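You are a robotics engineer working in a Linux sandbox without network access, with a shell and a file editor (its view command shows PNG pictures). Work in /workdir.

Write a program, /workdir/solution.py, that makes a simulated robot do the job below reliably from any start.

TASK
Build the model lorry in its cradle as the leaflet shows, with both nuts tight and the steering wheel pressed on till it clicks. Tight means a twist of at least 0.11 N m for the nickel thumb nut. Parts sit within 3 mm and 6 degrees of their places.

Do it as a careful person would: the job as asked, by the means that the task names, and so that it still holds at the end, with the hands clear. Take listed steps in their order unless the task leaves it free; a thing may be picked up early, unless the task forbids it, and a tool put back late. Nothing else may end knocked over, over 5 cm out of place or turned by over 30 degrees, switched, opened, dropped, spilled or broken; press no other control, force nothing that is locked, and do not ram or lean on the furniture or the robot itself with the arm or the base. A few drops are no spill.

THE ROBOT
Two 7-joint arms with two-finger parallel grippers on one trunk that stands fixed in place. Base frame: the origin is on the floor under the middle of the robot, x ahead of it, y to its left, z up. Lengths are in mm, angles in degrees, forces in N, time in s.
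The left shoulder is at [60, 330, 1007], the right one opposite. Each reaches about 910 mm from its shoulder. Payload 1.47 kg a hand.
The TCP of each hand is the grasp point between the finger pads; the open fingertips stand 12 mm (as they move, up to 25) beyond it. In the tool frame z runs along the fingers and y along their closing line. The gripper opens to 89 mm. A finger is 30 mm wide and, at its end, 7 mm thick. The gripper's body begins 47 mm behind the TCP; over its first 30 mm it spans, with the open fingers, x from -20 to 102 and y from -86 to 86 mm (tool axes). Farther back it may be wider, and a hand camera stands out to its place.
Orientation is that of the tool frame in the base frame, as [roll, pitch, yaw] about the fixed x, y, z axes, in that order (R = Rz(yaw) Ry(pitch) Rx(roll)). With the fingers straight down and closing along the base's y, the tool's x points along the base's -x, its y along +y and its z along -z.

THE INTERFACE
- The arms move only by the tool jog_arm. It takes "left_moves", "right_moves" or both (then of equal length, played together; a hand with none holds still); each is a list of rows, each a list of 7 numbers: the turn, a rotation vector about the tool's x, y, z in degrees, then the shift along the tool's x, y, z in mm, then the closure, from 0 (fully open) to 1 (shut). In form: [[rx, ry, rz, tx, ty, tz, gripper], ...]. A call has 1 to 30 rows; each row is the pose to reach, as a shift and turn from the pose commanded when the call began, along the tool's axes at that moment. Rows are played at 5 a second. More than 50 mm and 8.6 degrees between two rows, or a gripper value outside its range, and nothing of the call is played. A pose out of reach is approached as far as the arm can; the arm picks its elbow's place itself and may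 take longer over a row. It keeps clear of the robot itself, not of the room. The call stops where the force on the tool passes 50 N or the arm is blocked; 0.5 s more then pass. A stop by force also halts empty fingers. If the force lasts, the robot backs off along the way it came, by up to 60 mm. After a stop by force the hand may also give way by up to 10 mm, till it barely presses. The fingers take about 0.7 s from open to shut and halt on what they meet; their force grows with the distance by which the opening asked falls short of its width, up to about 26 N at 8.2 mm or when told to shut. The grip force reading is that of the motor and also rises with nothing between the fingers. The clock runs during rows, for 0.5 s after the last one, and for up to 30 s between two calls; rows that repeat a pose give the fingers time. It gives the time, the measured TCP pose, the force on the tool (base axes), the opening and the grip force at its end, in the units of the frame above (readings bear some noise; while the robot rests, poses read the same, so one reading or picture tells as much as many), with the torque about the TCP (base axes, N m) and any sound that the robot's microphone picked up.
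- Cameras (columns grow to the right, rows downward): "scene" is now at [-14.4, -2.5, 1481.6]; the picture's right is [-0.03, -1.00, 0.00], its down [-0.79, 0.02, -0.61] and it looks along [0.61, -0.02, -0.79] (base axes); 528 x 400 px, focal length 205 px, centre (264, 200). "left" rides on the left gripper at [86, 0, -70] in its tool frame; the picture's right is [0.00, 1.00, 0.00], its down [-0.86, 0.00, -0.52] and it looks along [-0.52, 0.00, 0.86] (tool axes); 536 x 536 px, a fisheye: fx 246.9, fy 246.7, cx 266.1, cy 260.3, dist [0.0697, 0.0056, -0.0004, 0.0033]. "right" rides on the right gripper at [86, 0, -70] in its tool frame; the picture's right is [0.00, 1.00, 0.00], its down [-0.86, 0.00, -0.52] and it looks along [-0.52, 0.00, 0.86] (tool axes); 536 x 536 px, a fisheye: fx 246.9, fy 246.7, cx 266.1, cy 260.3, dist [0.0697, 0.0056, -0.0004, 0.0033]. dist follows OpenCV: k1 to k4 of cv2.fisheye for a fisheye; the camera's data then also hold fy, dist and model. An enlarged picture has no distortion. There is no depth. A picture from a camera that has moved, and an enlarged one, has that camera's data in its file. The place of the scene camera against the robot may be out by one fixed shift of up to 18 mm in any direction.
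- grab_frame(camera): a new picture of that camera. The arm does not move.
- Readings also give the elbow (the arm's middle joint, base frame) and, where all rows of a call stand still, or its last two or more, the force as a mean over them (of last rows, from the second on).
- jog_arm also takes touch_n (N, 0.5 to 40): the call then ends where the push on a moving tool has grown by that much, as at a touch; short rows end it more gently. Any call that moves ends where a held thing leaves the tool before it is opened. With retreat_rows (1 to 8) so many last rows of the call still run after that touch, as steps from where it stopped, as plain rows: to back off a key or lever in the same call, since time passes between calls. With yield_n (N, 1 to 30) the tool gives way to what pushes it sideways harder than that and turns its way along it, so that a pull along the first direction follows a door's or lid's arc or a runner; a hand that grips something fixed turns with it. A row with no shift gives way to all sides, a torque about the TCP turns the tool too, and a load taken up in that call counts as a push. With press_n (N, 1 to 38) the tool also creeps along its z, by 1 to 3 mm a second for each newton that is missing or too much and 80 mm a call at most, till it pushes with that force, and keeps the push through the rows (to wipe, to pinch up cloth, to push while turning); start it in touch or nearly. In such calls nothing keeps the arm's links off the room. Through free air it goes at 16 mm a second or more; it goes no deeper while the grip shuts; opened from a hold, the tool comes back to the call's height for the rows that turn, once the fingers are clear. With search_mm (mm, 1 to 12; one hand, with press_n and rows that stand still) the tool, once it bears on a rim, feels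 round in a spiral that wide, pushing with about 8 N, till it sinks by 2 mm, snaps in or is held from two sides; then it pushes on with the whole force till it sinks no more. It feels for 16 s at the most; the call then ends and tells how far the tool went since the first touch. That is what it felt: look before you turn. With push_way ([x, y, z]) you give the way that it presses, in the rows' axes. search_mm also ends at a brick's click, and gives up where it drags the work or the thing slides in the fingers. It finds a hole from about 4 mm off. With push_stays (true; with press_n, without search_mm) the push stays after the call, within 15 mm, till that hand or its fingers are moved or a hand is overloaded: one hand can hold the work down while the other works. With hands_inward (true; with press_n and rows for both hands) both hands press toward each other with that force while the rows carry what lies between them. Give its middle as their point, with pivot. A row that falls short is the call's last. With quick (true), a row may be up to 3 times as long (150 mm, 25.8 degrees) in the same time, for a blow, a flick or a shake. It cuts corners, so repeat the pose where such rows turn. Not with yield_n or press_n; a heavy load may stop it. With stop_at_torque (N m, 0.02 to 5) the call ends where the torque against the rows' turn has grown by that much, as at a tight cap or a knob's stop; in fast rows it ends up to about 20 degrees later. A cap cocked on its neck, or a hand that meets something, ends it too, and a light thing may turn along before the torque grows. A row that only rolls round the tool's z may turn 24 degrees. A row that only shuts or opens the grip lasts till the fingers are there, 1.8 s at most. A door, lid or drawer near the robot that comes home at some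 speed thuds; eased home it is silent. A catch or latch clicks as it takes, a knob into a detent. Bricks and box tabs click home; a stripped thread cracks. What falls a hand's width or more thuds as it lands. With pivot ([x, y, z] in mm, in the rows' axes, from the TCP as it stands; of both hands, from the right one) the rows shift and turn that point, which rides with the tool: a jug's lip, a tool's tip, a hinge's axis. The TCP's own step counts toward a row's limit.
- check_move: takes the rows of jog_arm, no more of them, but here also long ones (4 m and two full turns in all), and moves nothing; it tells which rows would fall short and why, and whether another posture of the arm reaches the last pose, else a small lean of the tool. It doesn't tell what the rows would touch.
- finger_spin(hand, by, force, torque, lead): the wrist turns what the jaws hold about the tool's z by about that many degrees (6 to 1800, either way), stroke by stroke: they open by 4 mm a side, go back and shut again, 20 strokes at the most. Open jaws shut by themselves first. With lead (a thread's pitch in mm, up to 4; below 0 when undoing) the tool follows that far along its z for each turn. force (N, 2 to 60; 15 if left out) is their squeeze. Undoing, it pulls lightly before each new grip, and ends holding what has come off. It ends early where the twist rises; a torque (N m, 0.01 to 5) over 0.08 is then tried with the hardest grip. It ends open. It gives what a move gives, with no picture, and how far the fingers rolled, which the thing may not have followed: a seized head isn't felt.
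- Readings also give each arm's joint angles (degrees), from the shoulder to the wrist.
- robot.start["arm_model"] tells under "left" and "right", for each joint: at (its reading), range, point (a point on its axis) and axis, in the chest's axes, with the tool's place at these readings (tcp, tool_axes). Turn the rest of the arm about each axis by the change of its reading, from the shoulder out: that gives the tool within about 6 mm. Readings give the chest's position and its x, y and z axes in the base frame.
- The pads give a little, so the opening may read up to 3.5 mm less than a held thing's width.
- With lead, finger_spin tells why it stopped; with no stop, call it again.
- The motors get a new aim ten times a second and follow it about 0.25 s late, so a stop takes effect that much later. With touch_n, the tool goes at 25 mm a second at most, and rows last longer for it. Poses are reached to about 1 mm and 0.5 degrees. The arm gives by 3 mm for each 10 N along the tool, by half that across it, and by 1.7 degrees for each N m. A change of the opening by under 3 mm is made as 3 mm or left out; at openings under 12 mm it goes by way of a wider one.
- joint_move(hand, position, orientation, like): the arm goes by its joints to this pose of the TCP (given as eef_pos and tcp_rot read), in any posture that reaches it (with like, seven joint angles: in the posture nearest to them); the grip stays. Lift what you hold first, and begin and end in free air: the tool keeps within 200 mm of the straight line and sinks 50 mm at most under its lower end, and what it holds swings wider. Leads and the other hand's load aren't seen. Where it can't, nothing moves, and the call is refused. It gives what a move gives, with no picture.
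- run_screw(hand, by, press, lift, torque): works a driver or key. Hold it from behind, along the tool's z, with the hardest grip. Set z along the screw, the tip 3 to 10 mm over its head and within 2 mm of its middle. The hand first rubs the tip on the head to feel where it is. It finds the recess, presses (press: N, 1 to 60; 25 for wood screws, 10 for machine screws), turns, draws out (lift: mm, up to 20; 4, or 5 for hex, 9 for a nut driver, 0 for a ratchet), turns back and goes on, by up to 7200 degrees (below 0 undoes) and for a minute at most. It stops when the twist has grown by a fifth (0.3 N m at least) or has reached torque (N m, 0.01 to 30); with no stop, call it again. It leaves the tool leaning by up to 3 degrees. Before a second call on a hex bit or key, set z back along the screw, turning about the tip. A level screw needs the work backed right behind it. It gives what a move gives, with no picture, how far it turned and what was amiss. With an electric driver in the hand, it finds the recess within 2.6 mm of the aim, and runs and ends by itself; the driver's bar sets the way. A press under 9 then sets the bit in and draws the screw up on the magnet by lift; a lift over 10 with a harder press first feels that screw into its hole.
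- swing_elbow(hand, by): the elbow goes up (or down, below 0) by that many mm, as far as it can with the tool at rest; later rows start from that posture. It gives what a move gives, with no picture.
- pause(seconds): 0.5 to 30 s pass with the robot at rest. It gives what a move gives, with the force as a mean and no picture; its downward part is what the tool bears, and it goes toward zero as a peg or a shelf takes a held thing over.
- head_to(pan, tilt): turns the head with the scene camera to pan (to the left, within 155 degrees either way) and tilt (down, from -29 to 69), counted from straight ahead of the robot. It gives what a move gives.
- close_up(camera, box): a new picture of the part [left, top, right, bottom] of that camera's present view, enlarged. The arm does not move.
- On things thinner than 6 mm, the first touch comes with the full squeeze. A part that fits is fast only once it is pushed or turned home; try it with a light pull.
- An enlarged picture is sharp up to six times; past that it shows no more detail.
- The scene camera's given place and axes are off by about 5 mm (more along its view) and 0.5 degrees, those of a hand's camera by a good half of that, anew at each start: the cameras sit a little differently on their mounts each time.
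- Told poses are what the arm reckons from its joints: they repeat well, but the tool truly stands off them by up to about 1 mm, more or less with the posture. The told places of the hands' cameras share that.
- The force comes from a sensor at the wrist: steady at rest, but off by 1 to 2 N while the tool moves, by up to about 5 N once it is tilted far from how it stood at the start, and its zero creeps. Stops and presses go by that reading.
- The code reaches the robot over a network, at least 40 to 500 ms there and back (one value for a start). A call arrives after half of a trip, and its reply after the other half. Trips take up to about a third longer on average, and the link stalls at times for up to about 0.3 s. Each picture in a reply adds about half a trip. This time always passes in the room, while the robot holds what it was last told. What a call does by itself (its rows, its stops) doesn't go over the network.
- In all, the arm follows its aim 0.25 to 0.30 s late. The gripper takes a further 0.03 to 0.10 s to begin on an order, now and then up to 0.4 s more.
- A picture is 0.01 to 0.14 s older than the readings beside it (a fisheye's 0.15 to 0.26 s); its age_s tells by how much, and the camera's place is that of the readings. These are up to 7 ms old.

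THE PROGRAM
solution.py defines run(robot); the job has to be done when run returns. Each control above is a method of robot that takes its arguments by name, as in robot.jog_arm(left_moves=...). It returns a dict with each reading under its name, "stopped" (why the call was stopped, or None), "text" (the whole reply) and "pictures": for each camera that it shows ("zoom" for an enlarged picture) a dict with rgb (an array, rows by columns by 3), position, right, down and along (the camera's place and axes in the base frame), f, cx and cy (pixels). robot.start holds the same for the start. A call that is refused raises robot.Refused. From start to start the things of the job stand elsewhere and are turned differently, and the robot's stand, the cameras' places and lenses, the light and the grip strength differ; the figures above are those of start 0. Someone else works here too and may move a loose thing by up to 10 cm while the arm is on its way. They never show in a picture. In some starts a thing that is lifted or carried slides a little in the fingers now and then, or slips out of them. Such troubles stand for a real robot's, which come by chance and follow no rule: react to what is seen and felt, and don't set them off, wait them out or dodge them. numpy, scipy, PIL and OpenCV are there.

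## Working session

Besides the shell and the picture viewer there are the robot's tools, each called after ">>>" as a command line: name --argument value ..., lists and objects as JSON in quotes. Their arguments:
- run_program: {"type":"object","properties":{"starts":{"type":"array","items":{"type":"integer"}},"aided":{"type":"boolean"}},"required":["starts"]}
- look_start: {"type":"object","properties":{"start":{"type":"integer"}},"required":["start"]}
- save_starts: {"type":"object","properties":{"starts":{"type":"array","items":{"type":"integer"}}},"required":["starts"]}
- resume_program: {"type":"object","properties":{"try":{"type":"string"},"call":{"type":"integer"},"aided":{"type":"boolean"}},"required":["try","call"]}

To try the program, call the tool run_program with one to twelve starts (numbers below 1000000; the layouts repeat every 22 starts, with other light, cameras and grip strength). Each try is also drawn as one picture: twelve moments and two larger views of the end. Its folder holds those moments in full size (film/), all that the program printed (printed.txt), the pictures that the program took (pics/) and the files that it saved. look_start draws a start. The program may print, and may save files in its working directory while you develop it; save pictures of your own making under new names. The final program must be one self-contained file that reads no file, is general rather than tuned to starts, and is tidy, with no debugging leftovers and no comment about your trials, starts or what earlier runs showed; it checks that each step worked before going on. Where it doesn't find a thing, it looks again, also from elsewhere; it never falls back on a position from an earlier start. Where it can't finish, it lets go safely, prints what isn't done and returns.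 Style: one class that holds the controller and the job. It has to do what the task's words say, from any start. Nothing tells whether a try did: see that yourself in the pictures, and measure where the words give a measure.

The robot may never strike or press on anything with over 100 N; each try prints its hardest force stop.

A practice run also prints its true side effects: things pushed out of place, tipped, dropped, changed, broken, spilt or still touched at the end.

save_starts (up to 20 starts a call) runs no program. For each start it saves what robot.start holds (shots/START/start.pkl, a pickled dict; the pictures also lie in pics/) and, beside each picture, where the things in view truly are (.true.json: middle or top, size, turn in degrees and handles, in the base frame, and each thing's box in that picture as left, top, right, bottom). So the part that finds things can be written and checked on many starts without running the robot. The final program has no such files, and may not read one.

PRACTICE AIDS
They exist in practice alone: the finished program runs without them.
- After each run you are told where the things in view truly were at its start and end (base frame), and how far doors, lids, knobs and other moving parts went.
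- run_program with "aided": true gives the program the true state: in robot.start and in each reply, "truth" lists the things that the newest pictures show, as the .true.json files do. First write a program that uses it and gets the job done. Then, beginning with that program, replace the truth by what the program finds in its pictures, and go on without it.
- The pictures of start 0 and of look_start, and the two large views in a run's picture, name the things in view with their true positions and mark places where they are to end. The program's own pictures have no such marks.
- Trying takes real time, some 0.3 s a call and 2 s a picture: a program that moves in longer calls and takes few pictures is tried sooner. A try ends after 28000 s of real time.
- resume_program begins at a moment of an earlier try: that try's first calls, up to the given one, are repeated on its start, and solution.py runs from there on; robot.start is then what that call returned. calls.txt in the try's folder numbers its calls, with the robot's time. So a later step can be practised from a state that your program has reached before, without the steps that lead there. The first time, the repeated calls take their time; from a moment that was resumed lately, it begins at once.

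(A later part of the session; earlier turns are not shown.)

View /workdir/m1.png

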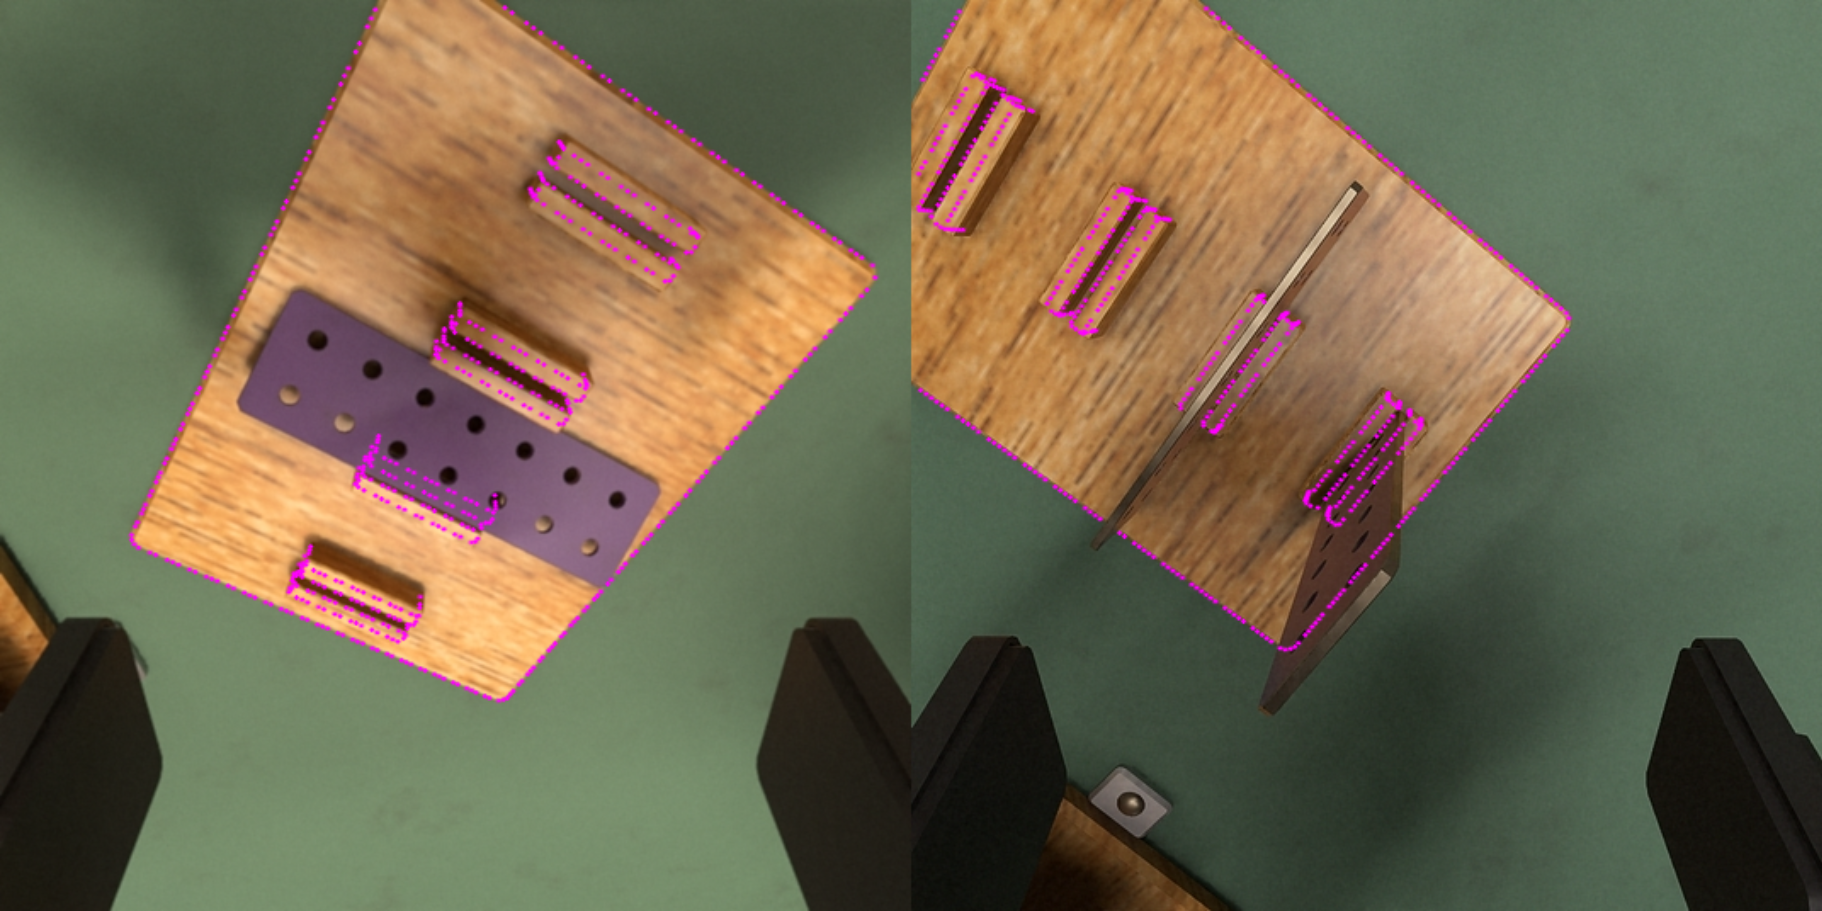

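```bash
cd /workdir && wc -l src/*.py && cat src/4_plan.py
```

```text
   347 src/1_geo.py
   191 src/2_parts.py
   373 src/3_see.py
   173 src/4_plan.py
   230 src/5_class.py
   200 src/6_survey.py
   602 src/7_job.py
  2116 total


# ---------------------------------------------------------------- hands and holds

HANDS = ("left", "right")
SENSE = {"left": -1, "right": 1}  # the arms' joints count as mirror images
FULL_OPENING = 89.0
MOST_TILT = 76
CAMERA_MOUNT = pose((86.3, 0, -70.2), (0, -31.13, 0)) @ flat(yaw=90)


def tool_pose(position, yaw, lean=0.0, side=0.0):
    """The tool pointing down with its camera side towards yaw; lean swings the fingertips that way."""
    T = flat(*position)
    T[:3, :3] = Rotation.from_euler("xyz", (180 + side, -lean, yaw), degrees=True).as_matrix()
    return T


def angles_of(tool):
    roll, pitch, yaw = Rotation.from_matrix(tool[:3, :3]).as_euler("xyz", degrees=True)
    return np.array([yaw, -pitch, wrap(roll - 180)])


def heading(vector):
    return np.degrees(np.arctan2(vector[..., 1], vector[..., 0]))


def gap_between(one, other):
    """The distance and the angle between two poses."""
    return np.linalg.norm(one[:3, 3] - other[:3, 3]), np.linalg.norm(turn_of(one @ inverse(other)))


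def between(start, end, step=45.0, turn=7.5):
    """Poses along the straight way from start to end, no farther apart than step and turn."""
    shift, spin = end[:3, 3] - start[:3, 3], turn_of(end @ inverse(start))
    count = int(max(np.linalg.norm(shift) / step, np.linalg.norm(spin) / turn)) + 1
    return [nudged(start, np.r_[shift, spin] * i / count) for i in range(1, count + 1)]


def stretch_of(shoulder, tools):
    """How far the wrist is from the shoulder for tool poses; the straight arm gives 649."""
    offset = tools[..., :3, 3] - 247 * tools[..., :3, 2] - shoulder
    along = (offset * tools[..., :3, 2]).sum(-1)
    return np.hypot(along, np.sqrt((offset ** 2).sum(-1) - along ** 2) - 76)


def strain_of(shoulder, tools):
    """How awkward tool poses are for an arm; infinite where it cannot take them and lift from them."""
    stretch = np.maximum(stretch_of(shoulder, tools), stretch_of(shoulder - 45 * UP, tools))
    wrist = tools[..., :3, 3] - 247 * tools[..., :3, 2] - shoulder
    near = np.minimum(*(np.linalg.norm(v[..., :2], axis=-1) for v in (wrist, tools[..., :3, 3] - shoulder)))
    roll = abs(wrap(heading(tools[..., :3, 0]) - heading(wrist)))
    tilt = tilt_of(-tools[..., :3, 2])
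    strain = tilt / 12 + (np.maximum(stretch - 600, 0) + np.maximum(roll - 115, 0) + np.maximum(280 - near, 0) / 2) / 25
    return np.where((stretch < 642) & (near > 210) & (roll < 160), strain, np.inf)


def way_out(tool):
    """The steepest way up that keeps a thing between the jaws."""
    way = UP - tool[2, 1] * tool[:3, 1]
    return way / np.linalg.norm(way)


def tip_of(opening):
    """How far the fingertips stand beyond the TCP."""
    return np.interp(opening, (0, 8, 22, 36, 49, 62, 75, 89), (24.5, 25.4, 25.4, 24.7, 23.3, 21, 17.4, 12))


def opening_for(width):
    return np.clip(width + 8, 13, FULL_OPENING)


def hand_boxes(inner, outer):
    """Boxes (x0, x1, y0, y1, z0, z1) round the hand's half on +y, for jaws between two openings. Fingers first."""
    tip = tip_of(inner)
    fingers = [(-15, 15, inner / 2, outer / 2 + thick, tip_of(outer) - high, tip - low)
               for low, high, thick in ((0, 17, 7), (17, 39, 11.5), (39, 50, 16), (50, 60, 30))]
    return np.array([*fingers, (-22, 22, 0, 68 + 0.23 * outer, -115, tip - 60), (-24, 108, 0, 28, -120, -44),
                     (-46, 46, 0, 55, -170, -70), (-55, 55, 0, 55, -310, -170)])


def hand_screen(opening):
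    """The parts of the hand that can hide things from its camera."""
    solids = mirrored([box(*bounds) for bounds in hand_boxes(opening + 0.4, opening + 0.4)[:4]], "y")
    solids += [box(-16, 16, -80, 80, -70, tip_of(opening) - 60), box(-38, 38, -50, 50, -120, -47)]
    return SimpleNamespace(solids=solids, planes=[planes_of(solid) for solid in solids])


def gaps_to(tools, boxes, points):
    """The distances of points from the hand's boxes; either the tool poses or the points may be many."""
    local = np.einsum("...i,...ij->...j", points - tools[..., :3, 3], tools[..., :3, :3])[..., None, :]
    local[..., 1] = abs(local[..., 1])
    gaps = np.maximum(np.maximum(boxes[:, ::2] - local, local - boxes[:, 1::2]), 0)
    return np.sqrt(np.einsum("...i,...i", gaps, gaps).min(-1))


def nearest_to(tool, boxes, cloud):
    """The distance from the hand's boxes to the nearest of the points, up to 20, and that point."""
    local = (cloud - tool[:3, 3]) @ tool[:3, :3]
    local[:, 1] = abs(local[:, 1])
    near = cloud[((local > boxes[:, ::2].min(0) - 20) & (local < boxes[:, 1::2].max(0) + 20)).all(1)]
    gaps = gaps_to(tool, boxes, near)
    return (min(gaps.min(), 20), near[gaps.argmin()]) if len(near) else (20, None)


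def clearance(tool, boxes, cloud):
    return nearest_to(tool, boxes, cloud)[0]


def lowest_of(tools, boxes):
    """The height of the boxes' lowest corner for tool poses."""
    corners = np.vstack([box(x0, x1, -y1, y1, z0, z1) for x0, x1, _, y1, z0, z1 in boxes])
    return (tools[..., 2, :3] @ corners.T).min(-1) + tools[..., 2, 3]


def thinned(cloud, middle):
    """Fewer points, the more so the farther they are from the middle; the highest of each cell stays."""
    cloud = cloud[np.argsort(-cloud[:, 2])]
    cell = 2.0 ** np.searchsorted((45, 70, 130), np.linalg.norm(cloud[:, :2] - middle[:2], axis=1))
    keys = np.floor(cloud / cell[:, None] / (1.3, 1.3, 3)) @ (1, 4096, 4096 ** 2) + cell * 4096 ** 3
    return cloud[np.unique(keys, return_index=True)[1]]


def holds_of(kind, frame, width):
    """For each way the tool may point at a thing: the places from which it pinches it, and how poor a hold each is."""
    cloud, middle = moved(inverse(frame), kind.shape.cloud), moved(inverse(frame), kind.middle)
    face, back = (cloud[(abs(cloud[:, 1] - y) < 0.35) & (abs(cloud[:, 0]) < 55)] for y in (width / 2, -width / 2))
    face = face[cKDTree(back[:, ::2]).query(face[:, ::2])[0] < 3]
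    sides = np.ptp(face[:, ::2], axis=0)
    thin = kind in BOARDS and sides.min() < 2
    face = face[np.unique(np.round(face / (1 if thin else max(2, np.sqrt(sides.prod()) / 14))), axis=0, return_index=True)[1]]
    for camera_side, lean in itertools.product(HALF_TURN, range(-180, 180, 10)):
        T = tool_pose((0, 0, 0), camera_side, lean)
        spots, weight = face @ T[:3, [0, 2]], middle @ T[:3, [0, 2]]
        tips = lattice(weight[0] + np.arange(-36, 37, 2), np.arange(spots[:, 1].min() + 2, spots[:, 1].max() + 7), 0)
        tips = tips.reshape(-1, 3)[:, :2]
        depth, aside = tips[:, 1:] - spots[:, 1], tips[:, :1] - spots[:, 0]
        inset = np.minimum(np.minimum(depth, 35 - depth), 15 - abs(aside))
        good = inset.max(1) > (0.3 if thin else 2)
        tips, inset = tips[good], inset[good]
        share = (inset > 0) / (inset > 0).sum(1, keepdims=True)
        centre = share @ spots
        spread = np.sqrt(np.maximum(share @ (spots ** 2).sum(1) - (centre ** 2).sum(1), 0))
        lever = abs((centre - weight) @ (AHEAD @ T[:3, [0, 2]]))
        costs = (0.6 * np.maximum(7 - inset.max(1), 0) + lever / 12 + 6 / (1 + spread)
                 + abs(tips[:, 0] - centre[:, 0]) / 15 + np.maximum(tips[:, 1] - centre[:, 1] - 10, 0) / 30)
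        fair = costs < costs.min() + (11 if thin else 5)
        places = moved(frame, (tips[fair] - (0, tip_of(width))) @ T[:3, [0, 2]].T)
        yield SimpleNamespace(width=width, turn=frame @ T, places=places, costs=costs[fair])


def cheapest(costs, sides, limit):
    """The hold whose cost, with the strain and crowding on each side, is least and under the limit.

    A side is (tool poses by hold and choice, strains, room so far, boxes, cloud). Each point found to be
    in the way of one candidate is tried on all the others. Gives the cost, the hold and its choices.
    """
    while True:
        burdens = [np.where(room > 1.4, strains + np.maximum(6 / np.maximum(room, 1) - 0.5, 0), np.inf)
                   for _, strains, room, _, _ in sides]
        totals = costs + sum(burden.min(1) for burden in burdens)
        hold = totals.argmin()
        if totals[hold] >= limit:
            return None
        choices, settled = [burden[hold].argmin() for burden in burdens], True
        for (tools, _, room, boxes, cloud), choice, burden in zip(sides, choices, burdens):
            gap, point = nearest_to(tools[hold, choice], boxes, cloud)
            if gap < 0.97 * min(room[hold, choice], 12):
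                alive = (totals - burden.min(1).clip(max=1e6))[:, None] + burden < limit
                room[alive] = np.minimum(room[alive], gaps_to(tools[alive], boxes, point))
                settled = False
        if settled:
            return totals[hold], hold, choices
```

```bash
cd /workdir && cat src/5_class.py
```

```text
def view_of(picture, usual_tone=None):
    T = flat(*picture["position"])
    T[:3, :3] = Rotation.from_matrix(np.array([picture[name] for name in ("right", "down", "along")]).T).as_matrix()
    return SimpleNamespace(rgb=picture["rgb"], pose=T, fx=picture["f"], fy=picture.get("fy", picture["f"]),
                           cx=picture["cx"], cy=picture["cy"], dist=picture.get("dist"), screens=[], mask=None,
                           tone=tone_of(picture["rgb"], usual_tone))


# ---------------------------------------------------------------- the controller and the job

SEEN = 0.33  # the least score of a close fit that counts as seeing a thing
LOCATED = 0.34  # the same for a thing that may lie any way up
FIRM_TWIST, TEST_TWIST = 0.24, 0.15  # N m: the most that a nut is turned with, and what it must then resist


class Setback(Exception):
    """Something did not go as it should; the text says what."""


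class LorryBuilder:
    def __init__(self, robot):
        self.robot = robot
        self.readings = dict(robot.start)
        self.offset = {hand: np.zeros(3) for hand in HANDS}
        self.shoulder = {hand: np.add(robot.start["chest position"], robot.start["arm_model"][hand]["point"][0])
                         for hand in HANDS}
        self.lens = {hand: view_of(robot.start["pictures"][hand]) for hand in HANDS}
        self.mount_error = {hand: np.eye(4) for hand in HANDS}
        self.opening = {hand: FULL_OPENING for hand in HANDS}
        self.busy_hand = None
        self.held = None
        self.cradle = None
        self.things = []
        self.last_seen = None
        self.likely_poses = []
        self.failed_holds = []
        self.searches = 0
        self.others = self.free_top = np.zeros((0, 3))

    # ------------------------------------------------------------ talking to the robot

    def call(self, name, **arguments):
        try:
            reply = getattr(self.robot, name)(**arguments)
        except self.robot.Refused as refusal:
            raise Setback("%s was refused (%s)" % (name, refusal))
        self.readings.update({"heard": "", **reply})
        return reply

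    def tool(self, hand):
        T = flat(*self.readings[hand + "_eef_pos"] + self.offset[hand])
        T[:3, :3] = Rotation.from_euler("xyz", self.readings[hand + "_tcp_rot"], degrees=True).as_matrix()
        return T

    def width(self, hand):
        return self.readings[hand + "_gripper_width"]

    def play(self, hand, poses, opening=None, **options):
        """Go through the poses, in the arm's steps of 1 mm and half a degree; tells whether it got to the last."""
        if opening is not None:
            self.opening[hand] = opening
        closure = float(np.clip(1 - self.opening[hand] / FULL_OPENING, 0, 1))
        for first in range(0, len(poses), 30):
            now = self.tool(hand)
            steps = [(np.round(2 * turn_of(T @ inverse(now))) / 2, np.round(T[:3, 3] - now[:3, 3])) for T in poses[first:first + 30]]
            rows = [[*np.ravel(step @ now[:3, :3]).tolist(), closure] for step in steps]
            reply = self.call("jog_arm", **{hand + "_moves": rows}, **options)
            if self.held is not None and ("left the tool" in (reply["stopped"] or "") or self.width(hand) < 0.5):
                self.lose(hand)
            if reply["stopped"] or any("out of reach" in key for key in reply):
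                return False
        return True

    def lose(self, hand):
        """Note that the held thing has left its place in the fingers, and open them so that they take nothing along."""
        thing, self.held = self.held, None
        thing.pose = self.tool(hand) @ inverse(thing.grip)
        self.set_jaws(hand, opening_for(thing.width))
        self.forget(thing)
        raise Setback("the %s slipped out of the fingers" % thing.kind.name)

    def follow(self, hand, stations, opening=None, step=45.0, **options):
        """Go from station to station in straight lines."""
        stations = [self.tool(hand), *stations]
        poses = [T for start, end in zip(stations, stations[1:]) for T in between(start, end, step)]
        return self.play(hand, poses + poses[-1:], opening, **options)

    def set_jaws(self, hand, opening):
        self.play(hand, [self.tool(hand)] * 2, opening)

    def picture(self, hand, point=None, size=None):
        """A picture by the hand's camera: all of it, or `size` mm across round a point."""
        if point is None:
            picture = self.call("grab_frame", camera=hand)["pictures"][hand]
        else:
            lens = SimpleNamespace(**{**vars(self.lens[hand]), "pose": self.tool(hand) @ CAMERA_MOUNT})
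            half = np.arctan2(size / 2, np.linalg.norm(point - lens.pose[:3, 3])) * lens.fx
            middle = np.clip(project(lens, [point])[0], half + 45, np.array(lens.rgb.shape[1::-1]) - half - 45)
            corners = [int(round(value)) for value in (*(middle - half), *(middle + half))]
            picture = self.call("close_up", camera=hand, box=corners)["pictures"]["zoom"]
        view = view_of(picture, self.lens[hand].tone)
        self.lens[hand].tone = view.tone
        view.tool = view.pose @ inverse(CAMERA_MOUNT)
        self.offset[hand] = view.tool[:3, 3] - self.readings[hand + "_eef_pos"]
        view.pose = view.pose @ self.mount_error[hand]
        view.screens = [(hand_screen(self.width(hand)), view.tool)]
        return view

    # ------------------------------------------------------------ moving about

    @property
    def level(self):
        return self.cradle.pose[2, 3]

    def bearing(self, hand, point):
        return heading(point - self.shoulder[hand])

    def cloud(self, without=None):
        """Points on all known things but one."""
        return np.vstack([moved(thing.pose, thing.kind.shape.cloud) for thing in self.things if thing is not without])

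    def within_reach(self, hand, tool):
        """The pose, drawn towards or pushed away from the shoulder as far as the arm needs."""
        outward = flat(yaw=self.bearing(hand, tool[:3, 3]))[:3, 0]
        while stretch_of(self.shoulder[hand], tool) > 642 and (tool[:3, 3] - self.shoulder[hand]) @ outward > 300:
            tool = flat(*-3 * outward) @ tool
        while (tool[:3, 3] - 247 * tool[:3, 2] - self.shoulder[hand]) @ outward < 200:
            tool = flat(*3 * outward) @ tool
        return tool

    def sweep(self, hand, start, end):
        """Poses from start to end that keep the wrist away from the end of its roll."""
        roll = -SENSE[hand] * self.readings[hand + "_joint angles"][6]
        first, last = angles_of(start), angles_of(end)
        roll += self.bearing(hand, start[:3, 3])
        first[0] = roll + wrap(first[0] - roll)
        last[0] = self.bearing(hand, end[:3, 3]) + wrap(last[0] - self.bearing(hand, end[:3, 3]))
        shift = end[:3, 3] - start[:3, 3]
        count = int(max(np.linalg.norm(shift) / 42, np.linalg.norm(last - first) / 7.5)) + 1
        return [tool_pose(start[:3, 3] + shift * s, *(first + (last - first) * s)) for s in np.linspace(0, 1, count + 1)]

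    def bulk(self, hand, opening):
        """The boxes of the hand and of what it holds."""
        if self.held is None:
            return hand_boxes(*sorted((self.width(hand), opening)))
        corners = moved(inverse(self.held.grip), self.held.kind.shape.corners)
        (x0, y0, z0), (x1, y1, z1) = corners.min(0), corners.max(0)
        return np.vstack([hand_boxes(self.width(hand), self.width(hand)), (x0, x1, 0, max(-y0, y1), z0, z1)])

    def away(self, hand, tool):
        """The way to get clear of tall things: up, and for a hand that is far out, back."""
        outward = (tool[:3, 3] - self.shoulder[hand]) * (1, 1, 0)
        far = np.clip((np.linalg.norm(outward) - 350) / 200, 0, 1)
        return (1 - 0.6 * far) * UP - far * outward / np.linalg.norm(outward)

    def raised_clear(self, hand, tool, opening=None):
        """The pose, raised and drawn back till the hand and its load are clear of all things."""
        boxes = self.bulk(hand, self.opening[hand] if opening is None else opening)
        cloud = self.cloud(self.held)
        for _ in range(100):
            reached = self.within_reach(hand, tool)
            if clearance(reached, boxes, cloud) < 13 or lowest_of(reached, boxes) < self.level + 5:
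                tool = flat(z=4) @ tool
            elif clearance(reached, boxes, self.others) < 8:
                tool = flat(*6 * self.away(hand, tool)) @ tool
            else:
                break
        return reached

    def travel(self, hand, goal, opening=None):
        """Bring the hand to a pose, starting again from a plain posture if the shoulder joint runs out of way."""
        if self.busy_hand not in (None, hand):
            self.park(self.busy_hand)
        self.busy_hand = hand
        arrived = self.cross(hand, goal, opening)
        if not self.readings["stopped"] and (not arrived or abs(self.readings[hand + "_joint angles"][0]) > 160):
            self.unwind(hand)
            arrived = self.cross(hand, goal, opening)
        if not arrived:
            raise Setback("the %s arm was stopped on its way" % hand)

    def cross(self, hand, goal, opening=None):
        """Go up, across over the things and round whatever is tall, and down to the goal; tells whether it got there."""
        boxes = self.bulk(hand, self.opening[hand] if opening is None else opening)
        way, cloud = self.sweep(hand, self.tool(hand), goal), thinned(self.cloud(self.held), np.full(3, 1e4))
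        height = min(way[0][2, 3], goal[2, 3])
        while True:
            raised = [self.within_reach(hand, flat(z=max(height - T[2, 3], 0)) @ T) for T in way]
            if all(clearance(T, boxes, cloud) > 12 and lowest_of(T, boxes) > self.level + 12 for T in raised):
                break
            height += 6
        pulls, aways = np.zeros(len(raised)), [self.away(hand, T) for T in raised]
        for i in range(1, len(raised) - 1):
            while clearance(flat(*pulls[i] * aways[i]) @ raised[i], boxes, self.others) < 15 and pulls[i] < 250:
                pulls[i] += 10
        pulls[1:-1] = np.maximum(pulls[1:-1], np.maximum(pulls[2:], pulls[:-2]) - 15)
        stations = [self.within_reach(hand, flat(*pull * away) @ T) for pull, away, T in zip(pulls, aways, raised)]
        straight_up = [flat(z=min(raised[0][2, 3] - way[0][2, 3], 45)) @ way[0]]
        straight_down = [flat(z=min(raised[-1][2, 3] - goal[2, 3], 45)) @ goal]
        return self.follow(hand, straight_up) and self.follow(hand, stations + straight_down + [goal], opening)

    def park(self, hand):
        bearing = 20 if hand == "left" else -60
        place = self.shoulder[hand] + flat(yaw=bearing)[:3, 0] * 300
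        self.travel(hand, tool_pose((*place[:2], self.level + 360), bearing))
        self.busy_hand = None

    def winding(self, hand):
        """How far the shoulder joint is from facing the hand."""
        return self.readings[hand + "_joint angles"][0] - SENSE[hand] * self.bearing(hand, self.tool(hand)[:3, 3])

    def unwind(self, hand):
        """Where the upper arm can stand upright, turn the shoulder joint to face the hand again."""
        bearing = self.bearing(hand, self.tool(hand)[:3, 3])
        place = self.shoulder[hand] + flat(yaw=bearing)[:3, 0] * 455
        for _ in range(4):
            if self.cross(hand, self.raised_clear(hand, tool_pose((*place[:2], self.level + 330), bearing))):
                break
            self.follow(hand, [flat(*25 * self.away(hand, self.tool(hand))) @ self.tool(hand)], touch_n=4)
        else:
            raise Setback("the %s arm is stuck" % hand)
        self.call("swing_elbow", hand=hand, by=400)
        angles = self.readings[hand + "_joint angles"]
        self.call("joint_move", hand=hand, position=self.readings[hand + "_eef_pos"], orientation=self.readings[hand + "_tcp_rot"],
                  like=[float(angles[0] - self.winding(hand)), 0, 0, angles[3], 0, angles[5], 0])
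        LOG('unwound', np.round(angles), np.round(self.readings[hand + "_joint angles"]))
        if self.held is not None and self.width(hand) < 0.5:
            self.lose(hand)
```

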